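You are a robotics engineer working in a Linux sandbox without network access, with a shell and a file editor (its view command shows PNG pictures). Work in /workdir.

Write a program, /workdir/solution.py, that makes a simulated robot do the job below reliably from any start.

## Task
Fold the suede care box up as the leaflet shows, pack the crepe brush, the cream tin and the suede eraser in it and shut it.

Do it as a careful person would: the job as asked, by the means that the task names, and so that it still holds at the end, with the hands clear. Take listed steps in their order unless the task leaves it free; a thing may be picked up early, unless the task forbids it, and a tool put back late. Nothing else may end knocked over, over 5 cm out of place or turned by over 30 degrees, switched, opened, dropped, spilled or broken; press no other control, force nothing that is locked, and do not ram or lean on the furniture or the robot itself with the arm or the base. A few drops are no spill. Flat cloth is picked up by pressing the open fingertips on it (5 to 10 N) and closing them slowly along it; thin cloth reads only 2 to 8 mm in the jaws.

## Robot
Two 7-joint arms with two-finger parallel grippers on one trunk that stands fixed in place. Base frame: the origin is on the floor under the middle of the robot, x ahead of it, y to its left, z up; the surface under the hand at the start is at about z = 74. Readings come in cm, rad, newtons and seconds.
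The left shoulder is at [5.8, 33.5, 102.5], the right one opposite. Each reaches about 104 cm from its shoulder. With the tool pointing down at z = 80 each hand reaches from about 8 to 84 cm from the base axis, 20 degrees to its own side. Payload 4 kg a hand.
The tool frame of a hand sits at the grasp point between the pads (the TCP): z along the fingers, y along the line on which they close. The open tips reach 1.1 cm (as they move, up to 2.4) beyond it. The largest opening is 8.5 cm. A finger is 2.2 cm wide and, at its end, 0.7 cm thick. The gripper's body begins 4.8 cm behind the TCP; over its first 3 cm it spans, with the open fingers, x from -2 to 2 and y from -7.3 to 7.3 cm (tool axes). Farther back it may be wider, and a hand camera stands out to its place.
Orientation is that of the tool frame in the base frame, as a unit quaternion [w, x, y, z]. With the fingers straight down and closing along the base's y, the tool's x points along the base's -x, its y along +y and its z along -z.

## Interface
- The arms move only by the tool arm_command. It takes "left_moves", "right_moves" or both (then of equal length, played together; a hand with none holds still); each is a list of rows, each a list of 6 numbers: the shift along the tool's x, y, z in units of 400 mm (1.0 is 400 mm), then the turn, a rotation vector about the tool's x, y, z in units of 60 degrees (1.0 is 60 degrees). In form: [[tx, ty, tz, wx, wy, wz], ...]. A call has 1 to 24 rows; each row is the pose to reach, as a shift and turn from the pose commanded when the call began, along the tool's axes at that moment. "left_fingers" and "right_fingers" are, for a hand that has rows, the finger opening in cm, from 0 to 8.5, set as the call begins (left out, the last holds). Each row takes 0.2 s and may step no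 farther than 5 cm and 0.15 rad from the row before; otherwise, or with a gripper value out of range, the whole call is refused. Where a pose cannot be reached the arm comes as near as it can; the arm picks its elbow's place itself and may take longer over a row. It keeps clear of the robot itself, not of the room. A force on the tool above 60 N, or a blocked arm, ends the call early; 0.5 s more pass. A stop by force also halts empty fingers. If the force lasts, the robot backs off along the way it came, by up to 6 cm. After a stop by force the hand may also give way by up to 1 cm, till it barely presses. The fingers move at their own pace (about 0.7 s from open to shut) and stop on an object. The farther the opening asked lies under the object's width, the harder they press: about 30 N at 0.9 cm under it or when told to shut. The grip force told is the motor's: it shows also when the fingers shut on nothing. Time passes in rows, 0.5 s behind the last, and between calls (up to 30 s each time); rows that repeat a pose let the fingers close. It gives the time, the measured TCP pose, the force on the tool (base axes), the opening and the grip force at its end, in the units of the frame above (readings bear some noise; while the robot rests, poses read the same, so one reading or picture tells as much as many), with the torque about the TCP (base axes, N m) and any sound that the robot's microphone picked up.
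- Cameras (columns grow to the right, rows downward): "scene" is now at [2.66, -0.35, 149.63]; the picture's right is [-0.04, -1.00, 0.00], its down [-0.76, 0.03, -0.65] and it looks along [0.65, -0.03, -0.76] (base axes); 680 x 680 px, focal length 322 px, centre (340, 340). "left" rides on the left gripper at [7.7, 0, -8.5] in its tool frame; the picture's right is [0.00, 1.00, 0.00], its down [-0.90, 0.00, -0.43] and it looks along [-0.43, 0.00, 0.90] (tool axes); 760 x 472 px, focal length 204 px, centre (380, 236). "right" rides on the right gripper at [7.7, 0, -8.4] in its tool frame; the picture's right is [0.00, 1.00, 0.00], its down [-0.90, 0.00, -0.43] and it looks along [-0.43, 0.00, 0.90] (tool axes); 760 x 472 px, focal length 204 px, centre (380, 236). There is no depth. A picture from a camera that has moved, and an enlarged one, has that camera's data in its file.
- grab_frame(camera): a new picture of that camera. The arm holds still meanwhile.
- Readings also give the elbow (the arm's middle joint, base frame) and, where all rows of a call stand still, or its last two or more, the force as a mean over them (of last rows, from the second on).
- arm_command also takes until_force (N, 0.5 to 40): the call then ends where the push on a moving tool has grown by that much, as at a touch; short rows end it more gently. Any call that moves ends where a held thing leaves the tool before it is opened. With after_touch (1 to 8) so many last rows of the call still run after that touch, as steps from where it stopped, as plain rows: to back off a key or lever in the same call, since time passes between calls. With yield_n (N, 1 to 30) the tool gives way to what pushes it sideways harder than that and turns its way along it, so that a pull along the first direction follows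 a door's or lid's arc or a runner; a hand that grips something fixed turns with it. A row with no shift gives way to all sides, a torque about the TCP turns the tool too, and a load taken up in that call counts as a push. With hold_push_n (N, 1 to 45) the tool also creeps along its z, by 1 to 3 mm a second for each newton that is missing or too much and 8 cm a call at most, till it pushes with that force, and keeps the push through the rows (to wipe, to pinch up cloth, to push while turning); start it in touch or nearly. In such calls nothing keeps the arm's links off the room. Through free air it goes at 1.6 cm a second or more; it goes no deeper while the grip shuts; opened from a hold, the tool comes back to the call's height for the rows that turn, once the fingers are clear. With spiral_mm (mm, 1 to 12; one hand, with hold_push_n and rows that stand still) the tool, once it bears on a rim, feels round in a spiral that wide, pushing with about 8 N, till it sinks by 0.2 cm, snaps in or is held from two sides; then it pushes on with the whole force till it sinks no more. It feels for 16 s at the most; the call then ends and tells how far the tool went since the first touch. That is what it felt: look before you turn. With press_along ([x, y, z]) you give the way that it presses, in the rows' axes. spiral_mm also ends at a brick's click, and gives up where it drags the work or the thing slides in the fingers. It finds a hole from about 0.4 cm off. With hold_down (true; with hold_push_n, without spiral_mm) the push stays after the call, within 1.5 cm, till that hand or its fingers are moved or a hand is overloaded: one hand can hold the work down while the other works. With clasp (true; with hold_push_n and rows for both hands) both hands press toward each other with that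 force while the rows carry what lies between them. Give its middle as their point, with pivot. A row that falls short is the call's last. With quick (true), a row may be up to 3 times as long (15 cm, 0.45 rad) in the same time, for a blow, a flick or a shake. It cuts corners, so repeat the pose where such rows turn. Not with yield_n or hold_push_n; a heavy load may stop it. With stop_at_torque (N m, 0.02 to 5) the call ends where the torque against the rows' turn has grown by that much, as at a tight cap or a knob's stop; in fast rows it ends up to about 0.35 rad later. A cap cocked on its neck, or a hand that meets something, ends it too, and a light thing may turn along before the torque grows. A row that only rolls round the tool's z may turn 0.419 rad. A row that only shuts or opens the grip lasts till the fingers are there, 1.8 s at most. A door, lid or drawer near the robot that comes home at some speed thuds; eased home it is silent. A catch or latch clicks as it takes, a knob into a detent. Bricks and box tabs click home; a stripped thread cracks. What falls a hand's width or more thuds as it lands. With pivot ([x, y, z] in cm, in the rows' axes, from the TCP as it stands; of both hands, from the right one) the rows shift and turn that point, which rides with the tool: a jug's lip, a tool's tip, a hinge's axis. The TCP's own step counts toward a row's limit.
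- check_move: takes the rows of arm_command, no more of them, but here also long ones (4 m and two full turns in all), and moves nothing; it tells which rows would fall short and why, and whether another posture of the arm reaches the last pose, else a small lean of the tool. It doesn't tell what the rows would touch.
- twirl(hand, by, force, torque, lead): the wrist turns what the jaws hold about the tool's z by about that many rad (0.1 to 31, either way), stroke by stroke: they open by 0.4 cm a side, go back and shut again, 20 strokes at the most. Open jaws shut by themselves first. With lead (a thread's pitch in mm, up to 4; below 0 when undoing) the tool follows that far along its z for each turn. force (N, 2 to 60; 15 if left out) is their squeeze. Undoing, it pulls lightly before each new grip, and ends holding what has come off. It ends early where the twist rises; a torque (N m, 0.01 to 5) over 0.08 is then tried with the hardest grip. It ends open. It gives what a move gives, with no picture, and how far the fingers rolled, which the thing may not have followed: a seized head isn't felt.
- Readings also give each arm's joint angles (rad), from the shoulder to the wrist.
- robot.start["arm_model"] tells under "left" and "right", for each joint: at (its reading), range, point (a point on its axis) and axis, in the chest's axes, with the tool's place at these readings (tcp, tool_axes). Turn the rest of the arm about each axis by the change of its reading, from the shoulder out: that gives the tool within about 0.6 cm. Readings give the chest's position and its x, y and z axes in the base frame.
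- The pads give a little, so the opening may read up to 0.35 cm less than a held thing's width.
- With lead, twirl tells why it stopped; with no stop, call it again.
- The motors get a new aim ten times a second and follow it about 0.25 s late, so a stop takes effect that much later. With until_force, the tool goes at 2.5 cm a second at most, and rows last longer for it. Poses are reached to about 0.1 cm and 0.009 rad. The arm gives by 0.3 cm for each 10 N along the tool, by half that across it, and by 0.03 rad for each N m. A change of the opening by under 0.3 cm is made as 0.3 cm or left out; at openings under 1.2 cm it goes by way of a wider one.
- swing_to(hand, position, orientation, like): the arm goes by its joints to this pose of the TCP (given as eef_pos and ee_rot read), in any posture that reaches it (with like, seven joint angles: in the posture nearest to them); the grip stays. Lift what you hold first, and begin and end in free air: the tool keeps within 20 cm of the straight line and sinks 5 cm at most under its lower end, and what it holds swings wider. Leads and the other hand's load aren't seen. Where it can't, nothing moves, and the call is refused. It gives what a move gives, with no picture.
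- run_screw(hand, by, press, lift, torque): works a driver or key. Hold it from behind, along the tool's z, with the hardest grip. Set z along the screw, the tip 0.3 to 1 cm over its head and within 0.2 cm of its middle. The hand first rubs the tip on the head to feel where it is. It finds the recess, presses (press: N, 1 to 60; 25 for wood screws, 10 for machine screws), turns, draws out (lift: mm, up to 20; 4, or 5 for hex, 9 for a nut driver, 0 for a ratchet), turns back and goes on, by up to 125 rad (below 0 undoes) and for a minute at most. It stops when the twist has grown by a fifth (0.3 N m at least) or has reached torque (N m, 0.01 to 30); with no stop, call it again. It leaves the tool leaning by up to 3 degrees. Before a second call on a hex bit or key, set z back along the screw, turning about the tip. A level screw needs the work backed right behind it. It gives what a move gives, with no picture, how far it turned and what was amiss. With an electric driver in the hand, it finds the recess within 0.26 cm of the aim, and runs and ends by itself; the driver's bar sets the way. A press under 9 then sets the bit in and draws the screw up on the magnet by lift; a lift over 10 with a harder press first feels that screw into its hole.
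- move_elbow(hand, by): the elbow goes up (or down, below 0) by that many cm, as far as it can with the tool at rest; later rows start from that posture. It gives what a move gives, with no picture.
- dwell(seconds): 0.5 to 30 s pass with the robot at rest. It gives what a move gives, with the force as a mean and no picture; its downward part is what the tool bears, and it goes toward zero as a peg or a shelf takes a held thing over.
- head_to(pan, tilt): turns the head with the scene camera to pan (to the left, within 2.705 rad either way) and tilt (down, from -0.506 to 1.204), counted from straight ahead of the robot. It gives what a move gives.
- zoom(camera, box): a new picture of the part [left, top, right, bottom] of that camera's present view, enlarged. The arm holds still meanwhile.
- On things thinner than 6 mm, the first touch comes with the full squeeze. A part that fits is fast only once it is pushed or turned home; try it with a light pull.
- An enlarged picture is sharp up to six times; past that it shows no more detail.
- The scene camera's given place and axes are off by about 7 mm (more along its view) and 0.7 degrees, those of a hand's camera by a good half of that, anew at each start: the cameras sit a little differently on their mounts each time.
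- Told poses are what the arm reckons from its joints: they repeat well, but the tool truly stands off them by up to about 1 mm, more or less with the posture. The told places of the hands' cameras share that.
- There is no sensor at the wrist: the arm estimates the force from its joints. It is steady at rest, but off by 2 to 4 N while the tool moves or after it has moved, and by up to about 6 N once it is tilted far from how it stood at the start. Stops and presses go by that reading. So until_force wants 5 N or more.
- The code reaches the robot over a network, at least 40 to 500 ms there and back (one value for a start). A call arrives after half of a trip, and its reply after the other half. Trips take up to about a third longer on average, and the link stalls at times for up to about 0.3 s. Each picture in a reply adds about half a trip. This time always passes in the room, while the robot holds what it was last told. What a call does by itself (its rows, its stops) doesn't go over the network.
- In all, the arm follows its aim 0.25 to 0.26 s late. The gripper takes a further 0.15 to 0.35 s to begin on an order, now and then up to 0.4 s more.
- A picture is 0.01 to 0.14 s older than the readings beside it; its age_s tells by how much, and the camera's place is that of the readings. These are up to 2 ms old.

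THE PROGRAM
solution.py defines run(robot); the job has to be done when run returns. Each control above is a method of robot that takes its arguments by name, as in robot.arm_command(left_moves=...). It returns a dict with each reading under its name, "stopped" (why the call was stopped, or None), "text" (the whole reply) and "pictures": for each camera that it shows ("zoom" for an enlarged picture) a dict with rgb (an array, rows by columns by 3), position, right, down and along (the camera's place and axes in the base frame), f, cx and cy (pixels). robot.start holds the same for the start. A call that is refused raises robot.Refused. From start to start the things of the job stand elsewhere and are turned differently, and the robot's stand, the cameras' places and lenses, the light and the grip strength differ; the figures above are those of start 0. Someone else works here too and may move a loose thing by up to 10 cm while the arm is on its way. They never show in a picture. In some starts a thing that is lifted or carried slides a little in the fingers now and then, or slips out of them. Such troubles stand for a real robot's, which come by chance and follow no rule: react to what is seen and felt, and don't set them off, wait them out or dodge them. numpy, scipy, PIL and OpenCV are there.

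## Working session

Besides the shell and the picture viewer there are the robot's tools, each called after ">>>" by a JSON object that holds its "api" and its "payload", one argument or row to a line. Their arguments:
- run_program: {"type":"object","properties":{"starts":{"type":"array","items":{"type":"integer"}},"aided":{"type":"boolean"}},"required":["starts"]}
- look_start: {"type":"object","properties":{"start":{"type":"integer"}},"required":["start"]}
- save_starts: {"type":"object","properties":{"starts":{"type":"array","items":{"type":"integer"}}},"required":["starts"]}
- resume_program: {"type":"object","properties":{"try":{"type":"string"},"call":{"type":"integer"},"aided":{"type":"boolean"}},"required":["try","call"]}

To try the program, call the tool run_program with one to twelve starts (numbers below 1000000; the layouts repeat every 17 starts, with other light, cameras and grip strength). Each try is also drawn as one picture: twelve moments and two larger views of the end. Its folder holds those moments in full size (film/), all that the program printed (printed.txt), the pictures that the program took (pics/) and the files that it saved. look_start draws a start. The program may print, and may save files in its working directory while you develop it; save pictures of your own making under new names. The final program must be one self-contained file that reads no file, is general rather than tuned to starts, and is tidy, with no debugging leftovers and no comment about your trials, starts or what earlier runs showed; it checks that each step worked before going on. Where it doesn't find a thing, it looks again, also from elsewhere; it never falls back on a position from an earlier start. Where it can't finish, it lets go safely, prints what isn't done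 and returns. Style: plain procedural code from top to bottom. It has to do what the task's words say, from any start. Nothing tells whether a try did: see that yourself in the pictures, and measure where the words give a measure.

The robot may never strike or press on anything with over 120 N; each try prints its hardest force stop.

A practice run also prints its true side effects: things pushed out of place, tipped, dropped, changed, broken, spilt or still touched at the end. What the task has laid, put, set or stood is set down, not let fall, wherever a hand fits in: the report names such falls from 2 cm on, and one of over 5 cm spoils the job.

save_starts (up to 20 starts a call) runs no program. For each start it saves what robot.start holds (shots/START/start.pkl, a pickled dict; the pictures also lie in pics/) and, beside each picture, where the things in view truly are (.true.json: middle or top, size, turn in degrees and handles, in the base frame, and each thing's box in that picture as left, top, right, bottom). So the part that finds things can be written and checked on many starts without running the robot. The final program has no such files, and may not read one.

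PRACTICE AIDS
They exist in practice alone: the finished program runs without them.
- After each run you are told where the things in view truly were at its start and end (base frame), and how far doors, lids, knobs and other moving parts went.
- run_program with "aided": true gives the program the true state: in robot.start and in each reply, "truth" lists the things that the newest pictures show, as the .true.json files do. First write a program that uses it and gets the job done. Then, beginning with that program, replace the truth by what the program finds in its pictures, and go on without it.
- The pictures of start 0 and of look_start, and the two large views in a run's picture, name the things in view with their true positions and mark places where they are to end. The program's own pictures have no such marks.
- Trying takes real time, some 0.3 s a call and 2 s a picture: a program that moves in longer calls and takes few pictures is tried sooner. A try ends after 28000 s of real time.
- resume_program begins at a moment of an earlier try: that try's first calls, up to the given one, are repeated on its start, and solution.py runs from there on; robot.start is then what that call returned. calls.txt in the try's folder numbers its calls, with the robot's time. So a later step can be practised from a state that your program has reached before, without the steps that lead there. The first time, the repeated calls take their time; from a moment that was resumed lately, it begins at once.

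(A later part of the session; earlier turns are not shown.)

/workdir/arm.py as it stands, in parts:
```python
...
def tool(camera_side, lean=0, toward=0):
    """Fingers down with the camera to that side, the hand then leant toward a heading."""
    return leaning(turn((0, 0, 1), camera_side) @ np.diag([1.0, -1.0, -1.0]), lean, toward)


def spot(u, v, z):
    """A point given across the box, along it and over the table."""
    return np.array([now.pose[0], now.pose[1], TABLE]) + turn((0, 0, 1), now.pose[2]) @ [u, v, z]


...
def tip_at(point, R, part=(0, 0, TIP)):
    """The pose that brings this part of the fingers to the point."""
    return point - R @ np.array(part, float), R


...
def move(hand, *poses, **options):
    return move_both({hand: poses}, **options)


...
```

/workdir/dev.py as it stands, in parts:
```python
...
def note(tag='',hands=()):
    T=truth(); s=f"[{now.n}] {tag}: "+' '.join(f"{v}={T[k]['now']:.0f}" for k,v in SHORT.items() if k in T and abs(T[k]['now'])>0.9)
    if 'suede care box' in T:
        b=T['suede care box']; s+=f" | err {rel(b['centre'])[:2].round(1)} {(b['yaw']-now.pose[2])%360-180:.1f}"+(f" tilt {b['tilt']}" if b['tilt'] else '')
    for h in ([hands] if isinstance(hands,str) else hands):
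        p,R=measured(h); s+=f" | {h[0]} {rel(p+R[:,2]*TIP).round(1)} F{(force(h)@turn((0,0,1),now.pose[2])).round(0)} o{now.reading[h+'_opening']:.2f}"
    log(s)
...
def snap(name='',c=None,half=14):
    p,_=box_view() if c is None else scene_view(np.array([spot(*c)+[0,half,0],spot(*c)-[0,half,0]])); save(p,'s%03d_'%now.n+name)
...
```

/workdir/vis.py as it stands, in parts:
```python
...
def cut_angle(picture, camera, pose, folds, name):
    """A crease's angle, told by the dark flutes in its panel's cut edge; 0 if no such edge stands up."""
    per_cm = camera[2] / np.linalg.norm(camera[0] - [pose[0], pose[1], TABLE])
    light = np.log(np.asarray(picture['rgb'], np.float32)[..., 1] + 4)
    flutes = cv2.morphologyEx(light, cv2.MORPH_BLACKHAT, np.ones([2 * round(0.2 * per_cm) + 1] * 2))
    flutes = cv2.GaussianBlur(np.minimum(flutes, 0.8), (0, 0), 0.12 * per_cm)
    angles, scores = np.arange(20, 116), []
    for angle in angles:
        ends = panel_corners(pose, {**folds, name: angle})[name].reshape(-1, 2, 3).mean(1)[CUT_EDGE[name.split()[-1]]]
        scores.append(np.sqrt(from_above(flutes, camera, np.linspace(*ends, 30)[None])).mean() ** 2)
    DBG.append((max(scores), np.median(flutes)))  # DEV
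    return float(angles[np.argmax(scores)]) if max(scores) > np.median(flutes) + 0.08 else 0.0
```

```bash
cd /workdir && cat job.py
```

```text
# ---------------------------------------------------------------- folding

TURNING_ROOM = 49.5  # with its floor's middle this far out, the blank turns clear of the robot's stand


def choose_place():
    """Picks a stretch of the table's edge where the blank can be turned without sweeping the things away."""
    if not any(survey(pan) for pan in (-0.15, 0.1, -0.4)):
        raise Unfinished('the flat box is not to be seen')
    for hand in OTHER:
        park(hand)
    picture, camera = table_view()
    now.lane = np.interp(now.edge, [38, 43], [-24, -14])
    for name, size in THINGS.items():
        pose = thing_in(name, picture, camera, (now.edge + 25, 3), 42)
        if pose is not None and pose[0] - size[0] / 2 < now.edge + 38:
            sweep = np.sqrt(max(22 ** 2 - (pose[0] - now.edge - 10) ** 2, 15 ** 2))
            now.lane = np.clip(pose[1] - sweep - size[0] / 2, -26, now.lane)
    log('lane', now.lane)  # DEV
    return True


def steady(hand, u, v, push=20.0):
    """Holds the box down at this point, and makes sure that it lies where it is thought to."""
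    for _ in range(3):
        hold(hand, u, v, push)
        if look():
            return
        let_up(hand)
    raise Unfinished('the box does not keep still')


def hands_off(holder):
    stand_by(OTHER[holder])
    let_up(holder)
    stand_by(holder)


def drag(inset):
    """Slides the flat blank under the right fingertips till its floor's middle is this far from the table's edge."""
    for _ in range(5):
        way = np.array([now.edge + inset, now.lane, TABLE]) - spot(0, 0, 0)
        if abs(way[0]) < 0.8 and abs(way[1]) < 1.5:
            return
        hold('right', 0, -3, 10)
        move('right', shifted('right', way * (1 + 1.1 / np.linalg.norm(way))), step=1)
        let_up('right')
        now.pose = now.pose + way
        stand_by('right')
        look()
    raise Unfinished('the blank does not slide')


def slide(inset, yaw, aside=0.0):
    """Takes the box by its left side and slides it till its floor's middle is this far from the table's edge."""
    def grasp():
        R = tool(now.pose[2] + 90, 0.6 * (90 - now.folds['left side']), now.pose[2] + 180)
        return tip_at(spot(-8.7, -2, 1.8), leaning(R, 12, now.pose[2] - 90))
    goal = np.array([now.edge + inset, now.lane + aside, yaw])
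    for _ in range(4):
        if (np.abs(now.pose - goal) < [0.8, 1.5, 3]).all():
            return
        if hop('right', grasp(), fingers=3.5):
            grip('right', 0)
            way, poses = [], np.linspace(now.pose, goal, 13)[1:]
            poses[:-1, 0] = np.maximum(poses[:-1, 0], TURNING_ROOM)
            for now.pose in poses:
                way.append(grasp())
            move('right', *way, step=1.2)
            grip('right', 3.5)
        stand_by('right')
        look()
    raise Unfinished('the box does not slide')


def fold_up(hand, name, reach, start, end, camera_out=True):
    """Gets under a panel where it overhangs the table, folds it well past upright and lets the crease set.

    The fingers' narrow face does it; they begin at start along the crease and work toward end.
    """
    _, crease, way, _ = PANELS[name]
    outward = now.pose[2] + bearing(way)
    upright = tool(outward, 5, now.pose[2] + 90) if camera_out else tool(outward + 180, 15, outward - 90)

    def pose(angle, extra=0.0):
        lean, lap = np.interp(angle, [40, 140], [32, 15]), np.interp(angle, [10, 60], [2.6, 1.6])
        a, b = np.radians([angle, max(angle, 90 - lean)])
        out = (reach + extra) * np.cos(a) + HALF * np.sin(a) - lap * np.cos(b)
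        up = reach * np.sin(a) + HALF * (1 - np.cos(a)) - lap * np.sin(b)
        u, v = crease + out * np.array(way) + np.interp(angle, [30, 90], [start, end]) * np.abs(way[::-1])
        return tip_at(spot(u, v, up), leaning(upright, lean, outward), (-1.1 if camera_out else 1.1, 0, TIP))
    if hop(hand, pose(-4, 3)):
        move(hand, *map(pose, np.linspace(-7, 149, 18)), step=0.9)
        note('folded', OTHER)  # DEV
        call('dwell', seconds=30)
        move(hand, *map(pose, (125, 105, 85, 60)), step=1.5)
    hands_off(OTHER[hand])
    look({name: 83}, {name: 0})
    return measure(name)


def first_side():
    look()
    drag(13.77 * np.cos(np.radians(now.pose[2])) + 2 * np.sin(np.radians(now.pose[2])) - 3.8)
    steady('right', 1, -2)
    return fold_up('left', 'left side', 5.12, 2, 4, camera_out=False) > 70


def second_side():
    slide(np.interp(now.edge, [38, 48], [10.2, 8.2]), -120)
    steady('left', -1, -3)
    return fold_up('right', 'right side', 5.12, -7, -4) > 70


def turn_ear(hand, which):
    """Pushes the front or the back ear on this hand's side in, well past square, and lets the crease set."""
    name, s, end = f'{hand} {which} ear', 1 if hand == 'right' else -1, 1 if which == 'front' else -1
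    R = tool(OUTWARD[hand], 25, 1.4 * OUTWARD[hand])
    finger = np.array([(x, y * w, z) for x in (-1.1, 1.1) for y in (-1, 1) for w, z in ((0.5, 0), (1.4, -1.8))]) @ R.T

    def pose(angle):
        sin, cos = np.sin(np.radians(angle)), np.cos(np.radians(angle))
        point = spot(s * (9.0 - 4.3 * sin), end * (7.32 + 4.3 * cos), 3.4)
        normal = spot(s * cos, end * sin, 0) - spot(0, 0, 0)
        return tip_at(point + normal * (HALF - (finger @ normal).min()), R)
    steady(OTHER[hand], -2.5 * s, 0, 15)
    if hop(hand, pose(-20)):
        move(hand, *map(pose, np.linspace(-10, 154, 15)), step=1.5)
        note('ear', OTHER)  # DEV
        call('dwell', seconds=30)
        move(hand, *map(pose, (130, 110, 90, 70)), step=1.5)
    hands_off(OTHER[hand])
    sides = {side: now.folds[side] for side in ('left side', 'right side')}
    look({**sides, name: 90}, {**sides, name: 0})
    return measure(name) > (82 if which == 'back' else 74)


def raise_front():
    """Lifts the front wall by its outer edge, which the fingertips press toward the crease, and stands it up."""
    def pose(angle, reach, lap=0):
        a = np.radians(angle)
        point = spot(0, 7.67 + reach * np.cos(a), reach * np.sin(a) - lap)
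        return tip_at(point, tool(now.pose[2] + 90), (-1.1, 0, TIP))
    steady('left', -2.5, -3, 24)
    press('right', pose(0, 11.3), 4)
    move('right', shifted('right', -1.6 * heading(now.pose[2] + 90)), step=0.4)
    note('preload', OTHER)  # DEV
    move('right', *[pose(angle, 9.7) for angle in (2, 6, 12, 20, 30)], step=0.6)
    move('right', pose(45, 10.2, 1), *[pose(angle, 10.6, 2) for angle in (60, 75, 90, 100)], step=1)
    note('100', 'right')  # DEV
    call('dwell', seconds=15)
    move('right', pose(80, 10.6, 2), pose(55, 13, 2), pose(60, 15), step=1.5)
    stand_by('right', 12)
    hands_off('left')
    look({'front': 34, 'top': 37}, {'front': 0, 'top': 0})
    return now.folds['front'] + now.folds['top'] > 45


def roll_front():
    """One finger rolls the inner wall over and down while the other keeps the front wall up; then the tabs go home."""
    def pose(v, z, lean, opening=4.4):
        return tip_at(spot(0.5, v, z), tool(now.pose[2], lean, now.pose[2] + 90), (0, opening / 2, TIP - 0.2))
    rolled = {'front': 90, 'top': 90, 'inner': 90, 'left side': 89, 'right side': 89,
              'left front ear': 90, 'right front ear': 90}
    steady('left', -2.5, -3)
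    if now.folds['front'] < 80:
        hop('right', pose(16, 7, 0), 11, fingers=4.4)
        move('right', pose(9.5, 8.8, 0), pose(7.5, 8.8, 5), pose(5.5, 7.7, 12), pose(4.3, 6.3, 18), step=0.9)
        for goal in (pose(3.9, 5.2, 18), pose(3.7, 3.5, 12), pose(3.5, 1.4, 0)):
            if not move('right', goal, step=0.6):
                move('right', goal, step=0.6)
            note('roll', 'right')  # DEV
        for opening in (3.4, 2.4, 1.5, 0.5):
            move('right', pose(7.9 - max(opening, 1.1), 1.2, 0, max(opening, 1.1)), fingers=opening, step=0.15)
        note('pinched', 'right')  # DEV
        grip('right', 2.5)
    for u, push in ((0.5, 20), (0.5, 28)):
        press('right', tip_at(spot(u, 7.0, 5.4), tool(now.pose[2])), push)
        note('seat', 'right')  # DEV
        let_up('right')
        if now.clicks >= 2:
            break
    hands_off('left')
    if now.clicks >= 2:
        now.folds.update(rolled)
        look()
        return True
    look(rolled, {'front': 45, 'top': 45, 'inner': 30, 'left side': 78, 'right side': 78})
    return False


def fold_flap():
    slide(27.5, -90)
    steady('right', 3.5, -18)
    return fold_up('left', 'flap', 4.26, -3, -3, camera_out=False) > 70


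def fold_wing(hand):
    slide(20.7, -90)
    steady(OTHER[hand], 2 if hand == 'left' else -2, -18.8)
    return fold_up(hand, hand + ' wing', 4.35, -23.2, -21) > 80


def on_lid(back, lid, lap=2.4, u=0.0):
    """The pose with the right fingers outside the lid, this far from its free end, for these angles of the creases."""
    lean = np.interp(back + lid, [90, 140], [35, 0])
    a, b, c = np.radians([back, back + lid, max(back + lid, 90 - lean)])
    v = -7.67 - 5.08 * np.cos(a) - 14.4 * np.cos(b) - HALF * np.sin(b) + lap * np.cos(c)
    z = HALF + 5.08 * np.sin(a) + 14.4 * np.sin(b) - HALF * np.cos(b) - lap * np.sin(c)
    return tip_at(spot(u, v, z), tool(now.pose[2] - 90, lean, now.pose[2] - 90), (-1.1, 0, TIP))


def backed_off(pose):
    return pose[0] + 4 * heading(now.pose[2] - 90), pose[1]


def raise_back():
    """Lifts the lid by the corner that overhangs the table till the back wall stands."""
    slide(13.5, -25, 3)
    steady('left', 0, 0, 15)
    if hop('right', backed_off(on_lid(-2, 0, u=-6))):
        move('right', *[on_lid(angle, 0, u=np.interp(angle, [10, 35], [-6, 0])) for angle in np.linspace(-2, 97, 14)],
             step=1.5)
        note('back', 'right')  # DEV
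        call('dwell', seconds=30)
        move('right', *[on_lid(angle, 0) for angle in (80, 60, 40)], backed_off(on_lid(38, 0)), step=2)
    park('right')
    let_up('left')
    stand_by('left')
    look(*AJAR)
    return now.folds['back'] > 30


# ---------------------------------------------------------------- packing

# Where each thing goes, across and along the box, and how the hand is turned there.
SLOTS = {'crepe brush': (1.2, -4.1, 0), 'cream tin': (3.0, 1.6, -45), 'suede eraser': (-3.7, 1.6, 0)}
LEFT_SHOULDER = np.array([5.8, 33.5, 102.5])
WRIST_REACH = 69.0


def grasp_at(point, side):
    """The left hand, leant along a thing that lies at this point."""
    return tip_at(point + [0, 0, 1.5], tool(side, 28, side + 180), (0, 0, 1.5))


def nudge(name, point, way):
    """Slides a thing under the left fingertips."""
    toward = bearing(LEFT_SHOULDER - point)
    lean = np.interp(np.linalg.norm((LEFT_SHOULDER - point)[:2]), [70, 90], [10, 42])
    top = point + [0, 0, THINGS[name][2]] - 0.6 * way / np.linalg.norm(way)
    press('left', tip_at(top, tool(toward + 180, lean, toward), (-1.1, 0, TIP)), 7)
    move('left', shifted('left', way), step=1)
    note('nudged', 'left')  # DEV
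    let_up('left')


def pick_up(name, pose):
    """Grips a thing across its width; one that is out of reach or too near a wall is first slid to a better place."""
    length, width, _ = THINGS[name]
    point = np.r_[pose[:2], TABLE]
    inside = (np.abs(in_box_axes(point)[:2]) < [8.6, 7.6]).all()
    point[2] += 2 * HALF * inside
    away = bearing(point - LEFT_SHOULDER)
    side = away if length == width else away + (pose[2] - away + 105) % 180 - 105
    place, R = grasp_at(point, side)
    short = np.linalg.norm(place - 31 * R[:, 2] - LEFT_SHOULDER) - WRIST_REACH
    fingers = in_box_axes(point + np.outer([-1, 1], R[:, 1]) * (width / 2 + 1.8))
    if short > 0 and not inside:
        nudge(name, point, -(short + 4) * heading(away))
        return False
    if (np.abs((np.abs(fingers[:, :2]) - [8.65, 7.4]).max(1)) < 1.5).any():
        outward = heading(bearing(point - spot(0, 0, 0)))
        nudge(name, point, outward * (-3 if inside else 7))
        return False

    hop('left', at_height((place, R), 7.5), fingers=8.5)
    near = by_left_hand(name, point, 16)
    if near is not None:
        turned = abs((near[2] - pose[2] + 90) % 180 - 90) > 20 and length != width
        if turned or np.linalg.norm(near[:2] - pose[:2]) > 1.5:
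            return False
    grip('left', min(width + (1.6 if inside else 2.8), 8.5))
    move('left', (place, R), step=1, until_force=12)
    if measured('left')[0][2] > place[2] + 0.6:
        return False
    held = grip('left', 0)
    note('held', 'left')  # DEV
    if not 1.2 < held < width + 0.8:
        grip('left', min(held + 1.5, 8.5))
        return False
    return True


def set_down(name):
    """Carries the held thing over the wall and lowers it into its slot. False if it was lost on the way."""
    u, v, twist = SLOTS[name]
    start, (place, R) = now.aim['left'][0], grasp_at(spot(u, v, 2 * HALF), now.pose[2] + twist)
    before_box = place + (start - place) * min(20 / np.linalg.norm(start - place), 1)
    if not move('left', shifted('left', [0, 0, 3.8]), step=1):
        return False
    if not move('left', (before_box + [0, 0, 3.8], now.aim['left'][1]), (before_box + [0, 0, 7], now.aim['left'][1]),
                (place + [0, 0, 7], R), (place + [0, 0, 7], R), (place + [0, 0, 4], R), step=2):
        if now.reading['left_opening'] < 1.2 or grip('left', 0) < 1.2:
            return False
    move('left', (place - [0, 0, 0.25], R), step=0.5, until_force=10)
    note('down', 'left')  # DEV
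    held = now.reading['left_opening']
    grip('left', held + 1.0)
    return held > 1.2


def lies_inside(name, pose):
    u, v, _ = in_box_axes(thing_corners(name, pose)).T
    return np.abs(u).max() < 7.8 and -7.0 < v.min() and v.max() < 6.2


def pack(name):
    for _ in range(5):
        pose = find_thing(name)
        if name in now.packed and lies_inside(name, pose):
            return True
        now.packed.discard(name)
        if pick_up(name, pose) and set_down(name):
            now.packed.add(name)
    return False


# ---------------------------------------------------------------- shutting

AJAR = [{'back': 43, 'lid': 0}, {'back': 45, 'lid': 45}, {'back': 0, 'lid': 0}, {'back': 0, 'lid': 30}]


def before_front(v, z):
    R = leaning(tool(now.pose[2] + 90, 25, now.pose[2] + 90), 15, now.pose[2] + 180)
    return tip_at(spot(0, v, z), R, (-1.1, 0, TIP))


def shut_lid():
    """The right hand brings the lid down; the left backs the box, then tucks the flap in."""
    hop('left', before_front(8.0, 2.5))
    if not look():
        return False
    back, lid = now.folds['back'] - 5, now.folds['lid']
    hop('right', backed_off(on_lid(back, lid)), 24)
    lid = max(lid, 5)
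    move('right', *[on_lid(angle, lid) for angle in np.linspace(back - 4, 90, 7)], step=1.5)
    move('right', *[on_lid(90, angle, np.interp(angle, [5, 70], [2.4, 6.4])) for angle in np.linspace(lid, 70, 9)], step=1)
    note('lid', OTHER)  # DEV
    move('left', before_front(8.8, 3), before_front(8.8, 7.8), before_front(8.8, 7.8), before_front(6.3, 7.8), step=0.7)
    move_both({'left': [before_front(6.5, 6.5)], 'right': [on_lid(90, 80, 6.4)]}, step=0.4)
    note('tucked', OTHER)  # DEV
    move('left', before_front(9.5, 7), before_front(9.5, 2.5), before_front(8.0, 2.5), step=1)
    move('right', on_lid(90, 85, 6), on_lid(90, 94, 6), step=0.3)
    note('down', OTHER)  # DEV
    call('dwell', seconds=30)
    let_up('right')
    stand_by('left')
    note('free')  # DEV
    press('right', tip_at(spot(0, 4.4, 5.36), tool(now.pose[2] - 90)), 10, 9)
    call('dwell', seconds=30)
    note('pressed', 'right')  # DEV
    let_up('right')
    for hand in OTHER:
        park(hand)
    look({'back': 88, 'lid': 93}, {'back': 80, 'lid': 70}, *AJAR)
    return now.folds['back'] + now.folds['lid'] > 176


STEPS = [
    ('find the box', choose_place),
    ('fold the first side up', first_side),
    ('fold the second side up', second_side),
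    ('turn the right back ear in', turn_ear, 'right', 'back'),
    ('turn the right front ear in', turn_ear, 'right', 'front'),
    ('turn the left back ear in', turn_ear, 'left', 'back'),
    ('turn the left front ear in', turn_ear, 'left', 'front'),
    ('fold the front wall up', raise_front),
    ('roll the inner wall over and seat its tabs', roll_front),
    ('fold the lid flap up', fold_flap),
    ('fold the left wing up', fold_wing, 'left'),
    ('fold the right wing up', fold_wing, 'right'),
    ('fold the back wall up', raise_back),
    *[('pack the ' + name, pack, name) for name in THINGS],
    ('shut the lid', shut_lid),
]
```

```bash
cd /workdir && cat dev.py mk.py brief.py sheet.py off.py; ls; ls runs 2>/dev/null | tail -5
```

```text
import pickle, json, builtins
from PIL import Image
np.set_printoptions(suppress=True,precision=2,linewidth=200)
SHORT={'right side':'SL','left side':'SR','right front ear':'FEL','left front ear':'FER','right back ear':'BEL','left back ear':'BER','front wall':'FW','wall top':'WT','inner wall':'IW','back wall':'BW','lid':'Lid','lid flap':'Flap','right lid wing':'WL','left lid wing':'WR'}
class Abort(Exception): pass
def log(*a):
    with open('log.txt','a') as f: builtins.print(*a,file=f)
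def truth(): return {t['name'].replace('suede care box ',''):t for t in now.reading.get('truth',[])}
def rel(p): return (np.array(p)-spot(0,0,0))@turn((0,0,1),now.pose[2])
def note(tag='',hands=()):
    T=truth(); s=f"[{now.n}] {tag}: "+' '.join(f"{v}={T[k]['now']:.0f}" for k,v in SHORT.items() if k in T and abs(T[k]['now'])>0.9)
    if 'suede care box' in T:
        b=T['suede care box']; s+=f" | err {rel(b['centre'])[:2].round(1)} {(b['yaw']-now.pose[2])%360-180:.1f}"+(f" tilt {b['tilt']}" if b['tilt'] else '')
    for h in ([hands] if isinstance(hands,str) else hands):
        p,R=measured(h); s+=f" | {h[0]} {rel(p+R[:,2]*TIP).round(1)} F{(force(h)@turn((0,0,1),now.pose[2])).round(0)} o{now.reading[h+'_opening']:.2f}"
    log(s)
def save(p,name):
    Image.fromarray(np.asarray(p['rgb']).astype(np.uint8)).save(name+'.png')
    json.dump({k:(np.asarray(v).tolist()) for k,v in p.items() if k!='rgb'},open(name+'.json','w'))
def snap(name='',c=None,half=14):
    p,_=box_view() if c is None else scene_view(np.array([spot(*c)+[0,half,0],spot(*c)-[0,half,0]])); save(p,'s%03d_'%now.n+name)
def hsnap(h): save(call('grab_frame',camera=h)['pictures'][h],'s%03d_'%now.n+h)
def seen(share,pose,folds):
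    picture,camera=now.view
    save(picture,'raw%03d'%now.n); im=np.ascontiguousarray(picture['rgb']).astype(np.uint8)
    for pts in panel_corners(pose,{**now.folds,**folds}).values(): cv2.polylines(im,[cv2.convexHull((project(camera,pts)*8).astype(np.int32))],True,(0,255,255),1,cv2.LINE_AA,3)
    Image.fromarray(im).save('s%03d_look.png'%now.n)
    old=now.pose; now.pose=pose
    note(f"look {share:.2f} d{(pose-old).round(1)} "+' '.join(f"{''.join(w[0] for w in k.split()) if ' ' in k else k}={v:.0f}" for k,v in folds.items())); now.pose=old
def thing_note(name,score,pose):
    t=truth().get(name)
    log(f"[{now.n}]   {name} {score:.2f} {pose.round(1)} rel{rel([*pose[:2],74])[:2].round(1)}"+(f" err {(pose[:2]-t['centre'][:2]).round(1)} {(pose[2]-t['yaw']+90)%180-90:.0f} z{t['centre'][2]} tilt{t['tilt']}" if t else ''))
def dump():
    d={k:v for k,v in vars(now).items() if k not in('robot','reading','wide','view')}
    d['reading']={k:v for k,v in now.reading.items() if k not in('pictures','text','arm_model')}
    if hasattr(now,'wide'): d['wide']={**now.wide,'rgb':np.zeros((680,0))}
    with open('state.txt','a') as f: f.write(f'{now.n} '+pickle.dumps(d).hex()+'\n')
plain_call=call
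def call(control,**kw):
    dump(); now.n+=1; r=plain_call(control,**kw)
    for l in r['text'].split('\n'):
        if l and not l.startswith(('stops so','clock','left_','right_','chest','head pan','left joints allow','right joints allow')) and control not in('zoom','grab_frame'): log(f'   <{now.n}>',l[:200])
    if ABORT and (r.get('stopped') and ('blocked' in r['text'] or 'passed its limit' in r['text']) or 'out of reach' in r['text']): raise Abort
    return r
def dev(robot):
    now.robot=robot; now.reading=dict(robot.start); now.n=0; now.clicks=0; now.packed=set(); now.aim={h:measured(h) for h in OTHER}
    if STATE: vars(now).update(pickle.loads(bytes.fromhex(STATE)))
def steps(a=0,b=99):
    for i,(what,step,*args) in list(enumerate(STEPS))[a:b]:
        for k in range(3):
            log(f'## {i} {what} (from call {now.n})'+' RETRY'*k)
            if step(*args): break
        else: log('GAVE UP'); return
    log('ALL DONE')
"mk.py [RUN CALL] < body"
import sys,glob,textwrap,os
st=''
if len(sys.argv)>2:
    d=glob.glob(f'runs/{sys.argv[1]}*')[0]
    st=[l.split()[1] for l in open(d+'/state.txt') if l.split()[0]==sys.argv[2]][-1]
body=textwrap.indent(sys.stdin.read(),'        ')
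src=''.join(open(f+'.py').read() for f in('vis','arm','see','job','dev'))
open('solution.py','w').write(src+f"\nSTATE='{st}'\nABORT={os.environ.get('ABORT',1)}\ndef run(robot):\n    dev(robot)\n    try:\n{body}\n    except (Unfinished,robot.Refused) as e: log('UNFINISHED',e)\n    except Abort: snap('abort',(0,-5,8),30); note('abort',OTHER)\n    dump()\n")
compile(open('solution.py').read(),'s','exec')
"brief.py [RUNPREFIX] [FROM] [TO]: log with unchanged truth angles left out"
import sys,glob,re
ds=sorted(glob.glob('runs/*')); a=sys.argv[1:]+[None]*3
d=ds[-1] if a[0] in(None,'-') else [x for x in ds if x[5:].startswith(a[0])][0]
last={}; n=0
for l in open(d+'/log.txt'):
    def f(m):
        k,v=m.group(1),int(m.group(2))
        if abs(last.get(k,0)-v)<3: return ''
        last[k]=v; return m.group(0)
    l=re.sub(r' ([A-Z][A-Za-z]+)=(-?\d+)',f,l.rstrip()); l=re.sub(r'\. ?(?=[ \]])','',l); l=re.sub(r' +',' ',l).replace('[ ','[').replace('-0 ','0 ').replace(' o0.00','')
    m=re.search(r'\| err \[(\S+) (\S+) ?\] (\S+)',l)
    if m and abs(float(m[1]))<.25 and abs(float(m[2]))<.25 and abs(float(m[3]))<1.1: l=l.replace(m[0],'')
    m=re.match(r' ?[\[<](\d+)',l) or re.search(r'from call (\d+)',l)
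    if m: n=int(m[1])
    if int(a[1] or 0)<=n<=int(a[2] or 9999): print(l)
print(''.join(open(d+'/printed.txt').readlines()[-5:]))
import sys,glob,os
from PIL import Image,ImageDraw
runs=sorted(glob.glob('runs/*'))
d=runs[-1] if len(sys.argv)<2 or sys.argv[1]=='-' else [r for r in runs if os.path.basename(r).startswith(sys.argv[1])][0]
pat=sys.argv[2] if len(sys.argv)>2 else 's[0-9]*'
w=int(sys.argv[3]) if len(sys.argv)>3 else 400
fs=sorted(sum([glob.glob(f'{d}/{p}.png') for p in pat.split(',')],[]))
nc=min(len(fs),max(1,1600//w)); nr=(len(fs)+nc-1)//nc
ims=[Image.open(f).convert('RGB') for f in fs]; h=max(i.height*w//i.width for i in ims)
W=Image.new('RGB',(nc*w,nr*h))
for i,(f,im) in enumerate(zip(fs,ims)):
    im=im.resize((w,im.height*w//im.width),Image.LANCZOS); ImageDraw.Draw(im).text((3,3),os.path.basename(f)[:-4],fill=(255,255,0)); W.paste(im,(i%nc*w,i//nc*h))
W.save('v/a.png'); print(d,len(fs))
import pickle,glob,json
from PIL import Image
for f in('vis','arm','see'): exec(open(f+'.py').read())
np.set_printoptions(suppress=True,precision=2,linewidth=200)
def load(f):
    p=json.load(open(f+'.json')); p['rgb']=np.array(Image.open(f+'.png').convert('RGB')); return p
def state(run,n):
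    d=glob.glob(f'runs/{run}*')[0]
    st=[l.split()[1] for l in open(d+'/state.txt') if l.split()[0]==str(n)][-1]
    vars(now).update(pickle.loads(bytes.fromhex(st))); return d
def raw(run,n):
    p=load(state(run,n)+'/raw%03d'%n); return p,camera_of(p,now.scene_error)
def sheet(ims,w=400,nc=4):
    ims=[cv2.resize(i if i.ndim==3 else np.dstack([i]*3),(w,w*i.shape[0]//i.shape[1]),interpolation=cv2.INTER_AREA) for i in ims]
    h=max(i.shape[0] for i in ims); W=np.zeros((h*-(-len(ims)//nc),w*nc,3),np.uint8)
    for k,i in enumerate(ims): W[k//nc*h:k//nc*h+i.shape[0],k%nc*w:k%nc*w+w]=i
    Image.fromarray(W).save('v/a.png')
arm.py
brief.py
dev.py
job.py
last.sh
mk.py
off.py
old
ortho.py
pics
runs
see.py
sheet.py
shots
solution.py
start0
t1.py
t2.py
t3.py
v
vis.py
034_start2
035_start2
036_start2
037_start3
038_start3
```

```bash
cd /workdir && python3 - <<'E'
s=open('job.py').read()
s=s.replace("R = tool(OUTWARD[hand], 25, 1.4 * OUTWARD[hand])","R = tool(OUTWARD[hand], 25, 126 if hand == 'left' else np.interp(now.edge, [38, 48], [-80, -110]))")
open('job.py','w').write(s)
s=open('vis.py').read()
s=s.replace("np.median(flutes) + 0.08","np.median(flutes) + 0.12")
open('vis.py','w').write(s)
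E
echo 'steps(3)' | python3 mk.py 038 74
```

```text
(no output)
```

>>> {"api": "resume_program", "payload": {
  "try": "038_start3",
  "call": 74,
  "aided": true
}}

```text
start 3: the program ran to its end; ended at 399 s after 46 calls; force stops 0; side effects: none; picture: runs/039_start3/film.png
truly, at the start (base frame, cm): suede care box middle [63.2, -21.4, 74.1], turned 168.0 degrees; crepe brush middle [49.4, 13.2, 75.3], turned -159.0 degrees; suede care box inside top [63.2, -21.5, 74.3], turned 168.0 degrees; cream tin middle [62.3, 4.0, 75.1], turned 90.0 degrees; suede eraser middle [51.6, 1.5, 74.9], turned -59.0 degrees; suede care box lid middle [59.1, -40.8, 74.1], turned to 0.0 degrees (shut 90.0, open 0.0); suede care box right lid wing middle [49.1, -39.0, 74.1], turned to 0.0 degrees (shut 90.0, open 0.0); suede care box back wall middle [61.1, -31.4, 74.1], turned to -0.0 degrees (shut 90.0, open 0.0); suede care box right back ear middle [50.2, -29.0, 74.1], turned to 0.0 degrees (shut 90.0, open 0.0); suede care box lid flap middle [57.1, -49.9, 74.1], turned to 0.0 degrees (shut 90.0, open 0.0); suede care box left lid wing middle [68.9, -43.3, 74.1], turned to 0.0 degrees (shut 90.0, open 0.0); suede care box left back ear middle [72.1, -33.7, 74.1], turned to 0.0 degrees (shut 90.0, open 0.0); suede care box right side middle [52.3, -19.0, 74.1], turned to -0.0 degrees (shut 90.0, open 0.0); suede care box left side middle [74.2, -23.7, 74.1], turned to -0.0 degrees (shut 90.0, open 0.0); suede care box front wall middle [65.4, -11.4, 74.1], turned to -0.0 degrees (shut 90.0, open 0.0); suede care box right front ear middle [54.4, -9.0, 74.1], turned to -0.0 degrees (shut 90.0, open 0.0)
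truly, at the end (base frame, cm): suede care box middle [57.8, -22.9, 74.2], turned 51.0 degrees; crepe brush middle [49.4, 13.2, 75.3], turned -159.0 degrees; suede care box inside top [57.6, -22.8, 74.3], turned 51.0 degrees; cream tin middle [62.3, 4.0, 75.1], turned 90.0 degrees; suede eraser middle [51.6, 1.5, 74.9], turned -59.0 degrees; suede care box right lid wing middle [48.3, -2.4, 74.2], turned to 0.2 degrees (shut 90.0, open 0.0); suede care box lid middle [42.2, -10.5, 74.2], turned to 0.0 degrees (shut 90.0, open 0.0); suede care box lid flap middle [35.0, -4.8, 74.1], turned to -0.0 degrees (shut 90.0, open 0.0); suede care box right back ear middle [55.4, -9.5, 76.7], turned to -0.5 degrees (shut 90.0, open 0.0); suede care box left side middle [52.2, -29.9, 76.7], turned to 83.6 degrees (shut 90.0, open 0.0); suede care box back wall middle [49.8, -16.6, 74.1], turned to -0.0 degrees (shut 90.0, open 0.0); suede care box left front ear middle [60.2, -36.4, 76.7], turned to -1.3 degrees (shut 90.0, open 0.0); suede care box left lid wing middle [35.6, -18.3, 74.2], turned to 0.1 degrees (shut 90.0, open 0.0); suede care box left back ear middle [44.5, -23.3, 76.7], turned to 7.9 degrees (shut 90.0, open 0.0); suede care box right side middle [63.4, -15.9, 76.7], turned to 81.6 degrees (shut 90.0, open 0.0); suede care box front wall middle [65.8, -29.3, 74.2], turned to 0.8 degrees (shut 90.0, open 0.0)
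truly, parts that move: suede care box lid turns from 90 (shut) to 0 (open) degrees: 0 at the start, -0.7 to 4.6 on the way, 0 at the end; suede care box right lid wing turns from 90 (shut) to 0 (open) degrees: 0 at the start, 0 to 0.2 on the way, 0.2 at the end; suede care box back wall turns from 90 (shut) to 0 (open) degrees: -0 at the start, -6.1 to 0.5 on the way, -0 at the end; suede care box right back ear turns from 90 (shut) to 0 (open) degrees: 0 at the start, -0.6 to 0 on the way, -0.5 at the end; suede care box lid flap turns from 90 (shut) to 0 (open) degrees: 0 at the start, 0 to 0 on the way, -0 at the end; suede care box left lid wing turns from 90 (shut) to 0 (open) degrees: 0 at the start, 0 to 0.1 on the way, 0.1 at the end; suede care box left back ear turns from 90 (shut) to 0 (open) degrees: 0 at the start, -12.6 to 16.3 on the way, 7.9 at the end; suede care box right side turns from 90 (shut) to 0 (open) degrees: -0 at the start, -0 to 85.3 on the way, 81.6 at the end
```

```bash
cd /workdir && python3 brief.py
```

```text
## 3 turn the right back ear in (from call 74)
[78] look 0.99 d[0.1 -0.1 0] : SL=82 SR=84 | err [-0.3 -0.1] -0.9
[80] ear: SR=117 | err [-2.2 2.4] -2.9 | l [-2 0.7 0.8] F[-5 3 11] | r [5.5 -4.3 3.4] F[0 0 1]
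[86] look 0.50 d[4.1 2.1 -8.9] ls=103 rs=78 rbe=90: SR=84 BER=6 | err [1.7 0.1] 6.0
[94] look 1.00 d[0.1 -0.5 0.3] ls=82 rs=84 rbe=6: 
 right back ear 0 (0.12/0.016)
## 3 turn the right back ear in (from call 94) RETRY
[100] look 0.94 d[0 0 -0] : 
[102] ear: SR=117 BER=1 | err [-2.3 2.4] -3.3 | l [-1.9 0.7 0.8] F[-6 4 13] | r [5.2 -4.4 3.4] F[1 -1 2]
[108] look 1.00 d[3 0.4 -3] ls=83 rs=84 rbe=90: SR=84 BER=7 
 right back ear 0 (0.07/0.013)
## 3 turn the right back ear in (from call 108) RETRY RETRY
[112] look 0.97 d[0 -0.1 0] : 
[114] ear: SR=114 BER=16 BW=-6 Lid=5 | err [-2.6 2.5] -2.3 tilt 2 | l [-2.1 0.9 1] F[-7 4 12] | r [5.4 -4.9 3.4] F[5 -6 4]
[120] look 1.00 d[3.2 0.6 -2.4] ls=83 rs=83 rbe=90: SR=84 BER=8 
 right back ear 0 (0.10/0.019)
GAVE UP
```

```bash
cd /workdir && python3 sheet.py - 's[0-9]*' 400; ls runs/039_start3/film
```

```text
runs/039_start3 7
00_135s.png
01_143s.png
02_150s.png
03_174s.png
04_205s.png
05_218s.png
06_258s.png
07_272s.png
08_289s.png
09_354s.png
10_388s.png
11_399s.png
```

View /workdir/v/a.png

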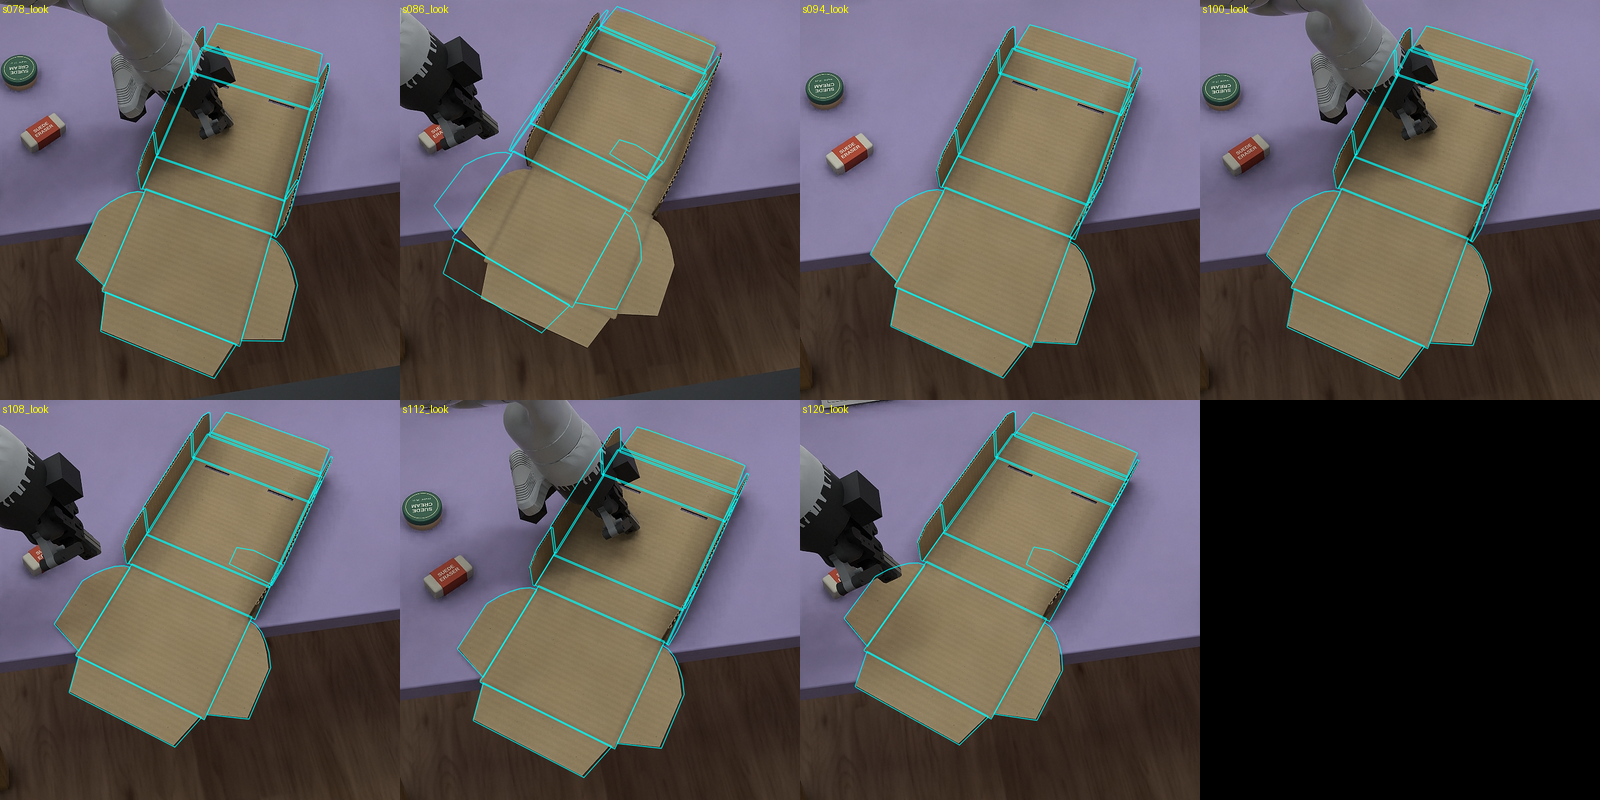

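```bash
cd /workdir && grep -n "def turn_ear" -A32 old/job_v1.py
```

```text
62:def turn_ear(hand, end):
63-    """Pushes the front (1) or back (-1) ear on this hand's side in, well past square."""
64-    s = 1 if hand == 'right' else -1
65-    R = tool(OUTWARD[hand], 20, 1.3 * OUTWARD[hand])
66-    finger = np.array([(x, y * w, z) for x in (-1.1, 1.1) for y in (-1, 1) for w, z in ((0.5, 0), (1.4, -1.8))]) @ R.T
67-
68-    def pose(angle):
69-        sin, cos = np.sin(np.radians(angle)), np.cos(np.radians(angle))
70-        point = spot(s * (9.0 - 4.3 * sin), end * (7.32 + 4.3 * cos), 3.4)
71-        normal = spot(s * cos, end * sin, 0) - spot(0, 0, 0)
72-        return tip_at(point + normal * (HALF - (finger @ normal).min()), R)
73-    hop(hand, pose(-20))
74-    note('ear', OTHER)  # DEV
75-    move(hand, *[pose(angle) for angle in np.linspace(-10, 120, 12)], step=1.5)
76-    note('ear', OTHER)  # DEV
77-    move(hand, *[pose(angle) for angle in np.linspace(130, 154, 3)], step=1.5)
78-    note('ear', OTHER)  # DEV
79-    call('dwell', seconds=30)
80-    note('ear', OTHER)  # DEV
81-    move(hand, *[pose(angle) for angle in (130, 110, 90, 70)], step=1.5)
82-    now.folds[hand + (' front ear' if end > 0 else ' back ear')] = 86.0
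83-
84-
85-def first_side(y):
86-    drag(np.array([now.edge - 3.5 + 13.77 * np.cos(np.radians(now.pose[2])), y]))
87-    hold('right', 1, -2)
88-    fold_up('left', 'left side', 5.12, 2, 4, camera_out=False)
89-    stand_by('left')
90-    let_up('right')
91-    stand_by('right')
92-    look('left side')
93-
94-
```

```bash
cd /workdir && grep -h " ear:" runs/0[12]*/log.txt runs/03[0-6]*/log.txt | cut -c1-190 | tail -22; cat > /tmp/b.py <<'E'
hand,which='right','back'
name, s, end = f'{hand} {which} ear', 1, -1
R = tool(OUTWARD[hand], 25, -80)
finger = np.array([(x, y * w, z) for x in (-1.1, 1.1) for y in (-1, 1) for w, z in ((0.5, 0), (1.4, -1.8))]) @ R.T
def pose(angle):
    sin, cos = np.sin(np.radians(angle)), np.cos(np.radians(angle))
    point = spot(s * (9.0 - 4.3 * sin), end * (7.32 + 4.3 * cos), 3.4)
    normal = spot(s * cos, end * sin, 0) - spot(0, 0, 0)
    return tip_at(point + normal * (HALF - (finger @ normal).min()), R)
hop(hand,pose(-20)); note('at',OTHER); snap('a',(7,-9,3),9)
for a in (-10,0,10,20,35,50,70,90):
    move(hand,pose(a),step=1.5); note(str(a),OTHER)
    if a in (20,50,90): snap('a',(7,-9,3),9)
E
python3 mk.py 039 78 < /tmp/b.py
```

```text
[61] ear: SL=80 SR=80 FEL=-1 BEL=-1 BER=137 | err [-0.6  0.8] -3.8
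[65] ear: SL=80 SR=82 FEL=-1 FER=138 BEL=-1 BER=79 | err [-0.4  0.8] -3.8
[75] ear: SL=84 SR=77 FEL=-1 FER=80 BEL=115 BER=79 | err [-0.2  0.5] -3.8
[79] ear: SL=77 SR=77 FEL=132 FER=80 BEL=67 BER=79 | err [ 0.1 -0.4] -2.8
[199] ear: SL=89 SR=89 FEL=90 FER=90 BEL=66 BER=79 FW=90 WT=81 IW=98 WR=85 | err [-0.1  0.1] -0.0 | l [-1.   0.1  0.8] F[ 1.  1. 17.] o0.00 | r [ 11.7 -11.    3.5] F[1. 1. 1.] o0.00
[200] ear: SL=89 SR=89 FEL=90 FER=90 BEL=66 BER=116 FW=90 WT=81 IW=98 WR=85 | err [-0.1  0.1] -0.0 | l [-1.   0.1  0.8] F[ 2.  1. 17.] o0.00 | r [ 4.3 -6.9  3.5] F[1. 1. 1.] o0.00
[201] ear: SL=89 SR=89 FEL=90 FER=90 BEL=66 BER=152 FW=90 WT=81 IW=98 WR=85 | err [-0.1  0.1] -0.0 | l [-1.   0.1  0.8] F[ 1.  1. 17.] o0.00 | r [ 5.2 -4.4  3.5] F[2. 0. 0.] o0.00
[202] ear: SL=89 SR=89 FEL=90 FER=90 BEL=66 BER=152 FW=90 WT=81 IW=98 WR=85 | err [-0.1  0.1] -0.0 | l [-1.   0.1  0.8] F[ 1.  1. 17.] o0.00 | r [ 5.2 -4.4  3.5] F[ 2.  1. -0.] o0.00
[212] ear: SL=89 SR=89 FEL=90 FER=90 BEL=66 BER=91 FW=90 WT=81 IW=98 WL=87 | err [-0.1  0.1] -0.0 | l [-11.7 -10.9   3.3] F[ 0. -0. -1.] o0.00 | r [ 1.  -0.   0.8] F[ 1. -1. 20.] o0.00
[213] ear: SL=89 SR=89 FEL=90 FER=90 BEL=116 BER=91 FW=90 WT=81 IW=98 WL=87 | err [-0.1  0.1] -0.0 | l [-4.3 -6.8  3.3] F[ 1.  0. -0.] o0.00 | r [ 1.  -0.   0.8] F[ 0. -0. 20.] o0.00
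[214] ear: SL=89 SR=89 FEL=90 FER=90 BEL=150 BER=91 FW=90 WT=81 IW=98 WL=87 | err [-0.1  0.1] -0.0 | l [-5.2 -4.4  3.3] F[ 4.  1. -1.] o0.00 | r [ 1.  -0.   0.8] F[ 1. -0. 20.] o0.00
[215] ear: SL=89 SR=89 FEL=90 FER=90 BEL=150 BER=91 FW=90 WT=81 IW=98 WL=87 | err [-0.   0.1] -0.0 | l [-5.2 -4.4  3.3] F[ 4.  1. -1.] o0.00 | r [ 1.  -0.   0.8] F[ 1. -0. 20.] o0.00
```

>>> {"api": "resume_program", "payload": {
  "try": "039_start3",
  "call": 78,
  "aided": true
}}

```text
start 3: the program ran to its end; ended at 231 s after 13 calls; force stops 0; side effects: care box is still touched; care box left back ear is still touched; picture: runs/040_start3/film.png
truly, at the start (base frame, cm): suede care box middle [63.2, -21.4, 74.1], turned 168.0 degrees; crepe brush middle [49.4, 13.2, 75.3], turned -159.0 degrees; suede care box inside top [63.2, -21.5, 74.3], turned 168.0 degrees; cream tin middle [62.3, 4.0, 75.1], turned 90.0 degrees; suede eraser middle [51.6, 1.5, 74.9], turned -59.0 degrees; suede care box lid middle [59.1, -40.8, 74.1], turned to 0.0 degrees (shut 90.0, open 0.0); suede care box right lid wing middle [49.1, -39.0, 74.1], turned to 0.0 degrees (shut 90.0, open 0.0); suede care box back wall middle [61.1, -31.4, 74.1], turned to -0.0 degrees (shut 90.0, open 0.0); suede care box right back ear middle [50.2, -29.0, 74.1], turned to 0.0 degrees (shut 90.0, open 0.0); suede care box lid flap middle [57.1, -49.9, 74.1], turned to 0.0 degrees (shut 90.0, open 0.0); suede care box left lid wing middle [68.9, -43.3, 74.1], turned to 0.0 degrees (shut 90.0, open 0.0); suede care box left back ear middle [72.1, -33.7, 74.1], turned to 0.0 degrees (shut 90.0, open 0.0); suede care box right side middle [52.3, -19.0, 74.1], turned to -0.0 degrees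 (shut 90.0, open 0.0); suede care box left side middle [74.2, -23.7, 74.1], turned to -0.0 degrees (shut 90.0, open 0.0); suede care box front wall middle [65.4, -11.4, 74.1], turned to -0.0 degrees (shut 90.0, open 0.0); suede care box right front ear middle [54.4, -9.0, 74.1], turned to -0.0 degrees (shut 90.0, open 0.0)
truly, at the end (base frame, cm): suede care box middle [49.6, -24.0, 74.4], turned 55.0 degrees; crepe brush middle [49.4, 13.2, 75.3], turned -159.0 degrees; suede care box inside top [49.5, -23.9, 74.6], turned 55.0 degrees; cream tin middle [62.3, 4.0, 75.1], turned 90.0 degrees; suede eraser middle [51.6, 1.5, 74.9], turned -59.0 degrees; suede care box left back ear middle [37.7, -23.7, 76.6], turned to 18.4 degrees (shut 90.0, open 0.0); suede care box right side middle [54.9, -16.7, 77.0], turned to 82.2 degrees (shut 90.0, open 0.0); suede care box back wall middle [41.3, -18.2, 74.4], turned to -9.0 degrees (shut 90.0, open 0.0); suede care box left side middle [45.5, -30.1, 76.7], turned to 119.6 degrees (shut 90.0, open 0.0); suede care box front wall middle [58.0, -29.9, 74.1], turned to 2.2 degrees (shut 90.0, open 0.0); suede care box right back ear middle [46.5, -10.9, 77.4], turned to -0.6 degrees (shut 90.0, open 0.0); suede care box left lid wing middle [27.3, -20.8, 74.1], turned to 0.0 degrees (shut 90.0, open 0.0); suede care box right front ear middle [63.3, -22.6, 76.6], turned to -0.5 degrees (shut 90.0, open 0.0); suede care box lid middle [33.3, -12.6, 74.1], turned to 6.8 degrees (shut 90.0, open 0.0); suede care box wall top middle [60.4, -31.5, 74.2], turned to 0.5 degrees (shut 90.0, open 0.0); suede care box left front ear middle [53.8, -36.1, 76.3], turned to -2.3 degrees (shut 90.0, open 0.0)
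truly, parts that move: suede care box lid turns from 90 (shut) to 0 (open) degrees: 0 at the start, -0.7 to 6.8 on the way, 6.8 at the end; suede care box right lid wing turns from 90 (shut) to 0 (open) degrees: 0 at the start, 0 to 0.2 on the way, 0.2 at the end; suede care box back wall turns from 90 (shut) to 0 (open) degrees: -0 at the start, -9 to 0.3 on the way, -9 at the end; suede care box right back ear turns from 90 (shut) to 0 (open) degrees: 0 at the start, -0.6 to 0 on the way, -0.6 at the end; suede care box lid flap turns from 90 (shut) to 0 (open) degrees: 0 at the start, 0 to 0 on the way, -0 at the end; suede care box left lid wing turns from 90 (shut) to 0 (open) degrees: 0 at the start, 0 to 0 on the way, 0 at the end; suede care box left back ear turns from 90 (shut) to 0 (open) degrees: 0 at the start, -0.2 to 18.4 on the way, 18.4 at the end; suede care box right side turns from 90 (shut) to 0 (open) degrees: -0 at the start, -0 to 82.2 on the way, 82.2 at the end
```

```bash
cd /workdir && cat runs/040*/log.txt; python3 sheet.py - 's[0-9]*' 400
```

```text
[79] at: SL=82 SR=84 | err [-0.3 -0.1] -0.9 | l [-1.6  0.3  0.8] F[-2. -0. 12.] o0.00 | r [ 11.7 -10.9   3.3] F[-0. -1.  0.] o0.00
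[81] -10: SL=82 SR=84 | err [-0.3 -0.1] -0.9 | l [-1.6  0.3  0.8] F[-2. -0. 12.] o0.00 | r [ 11.  -11.3   3.4] F[-0. -1.  0.] o0.00
[82] 0: SL=82 SR=84 | err [-0.3 -0.1] -0.9 | l [-1.6  0.3  0.8] F[-2. -0. 12.] o0.00 | r [ 10.3 -11.6   3.4] F[ 0.  0. -0.] o0.00
[83] 10: SL=82 SR=84 BER=5 | err [-0.3 -0.1] -0.9 | l [-1.6  0.3  0.8] F[-2. -0. 12.] o0.00 | r [  9.7 -11.8   3.4] F[ 1. -1.  1.] o0.00
[84] 20: SL=82 SR=87 BER=10 | err [-0.3 -0.1] -0.9 | l [-1.6  0.3  0.8] F[-2. -0. 12.] o0.00 | r [  9.  -11.8   3.4] F[ 1. -0.  1.] o0.00
[86] 35: SL=82 SR=95 BER=17 | err [-0.3 -0.1] -0.9 | l [-1.6  0.3  0.8] F[-2. -0. 11.] o0.00 | r [  8.  -11.8   3.4] F[ 3. -2.  0.] o0.00
[87] 50: SL=82 SR=103 BER=18 BW=-3 Lid=2 | err [-0.4  0.2] -1.9 tilt 1 | l [-1.8  0.6  0.9] F[-5.  2. 14.] o0.00 | r [  7.  -11.5   3.4] F[ 4. -4.  2.] o0.00
[89] 70: SL=82 SR=113 BER=18 FW=2 BW=-6 Lid=5 | err [-0.6  0.4] -2.9 tilt 2 | l [-2.   0.8  1. ] F[-4.  5. 14.] o0.00 | r [  5.9 -11.1   3.4] F[ 8. -8.  2.] o0.00
[90] 90: SL=82 SR=120 FER=-2 BER=18 FW=2 BW=-9 Lid=7 | err [-1.1  0.7] -4.9 tilt 2 | l [-2.2  1.1  1.1] F[-7.  6. 14.] o0.00 | r [  5.  -10.2   3.4] F[  7. -11.   4.] o0.00
runs/040_start3 4
```

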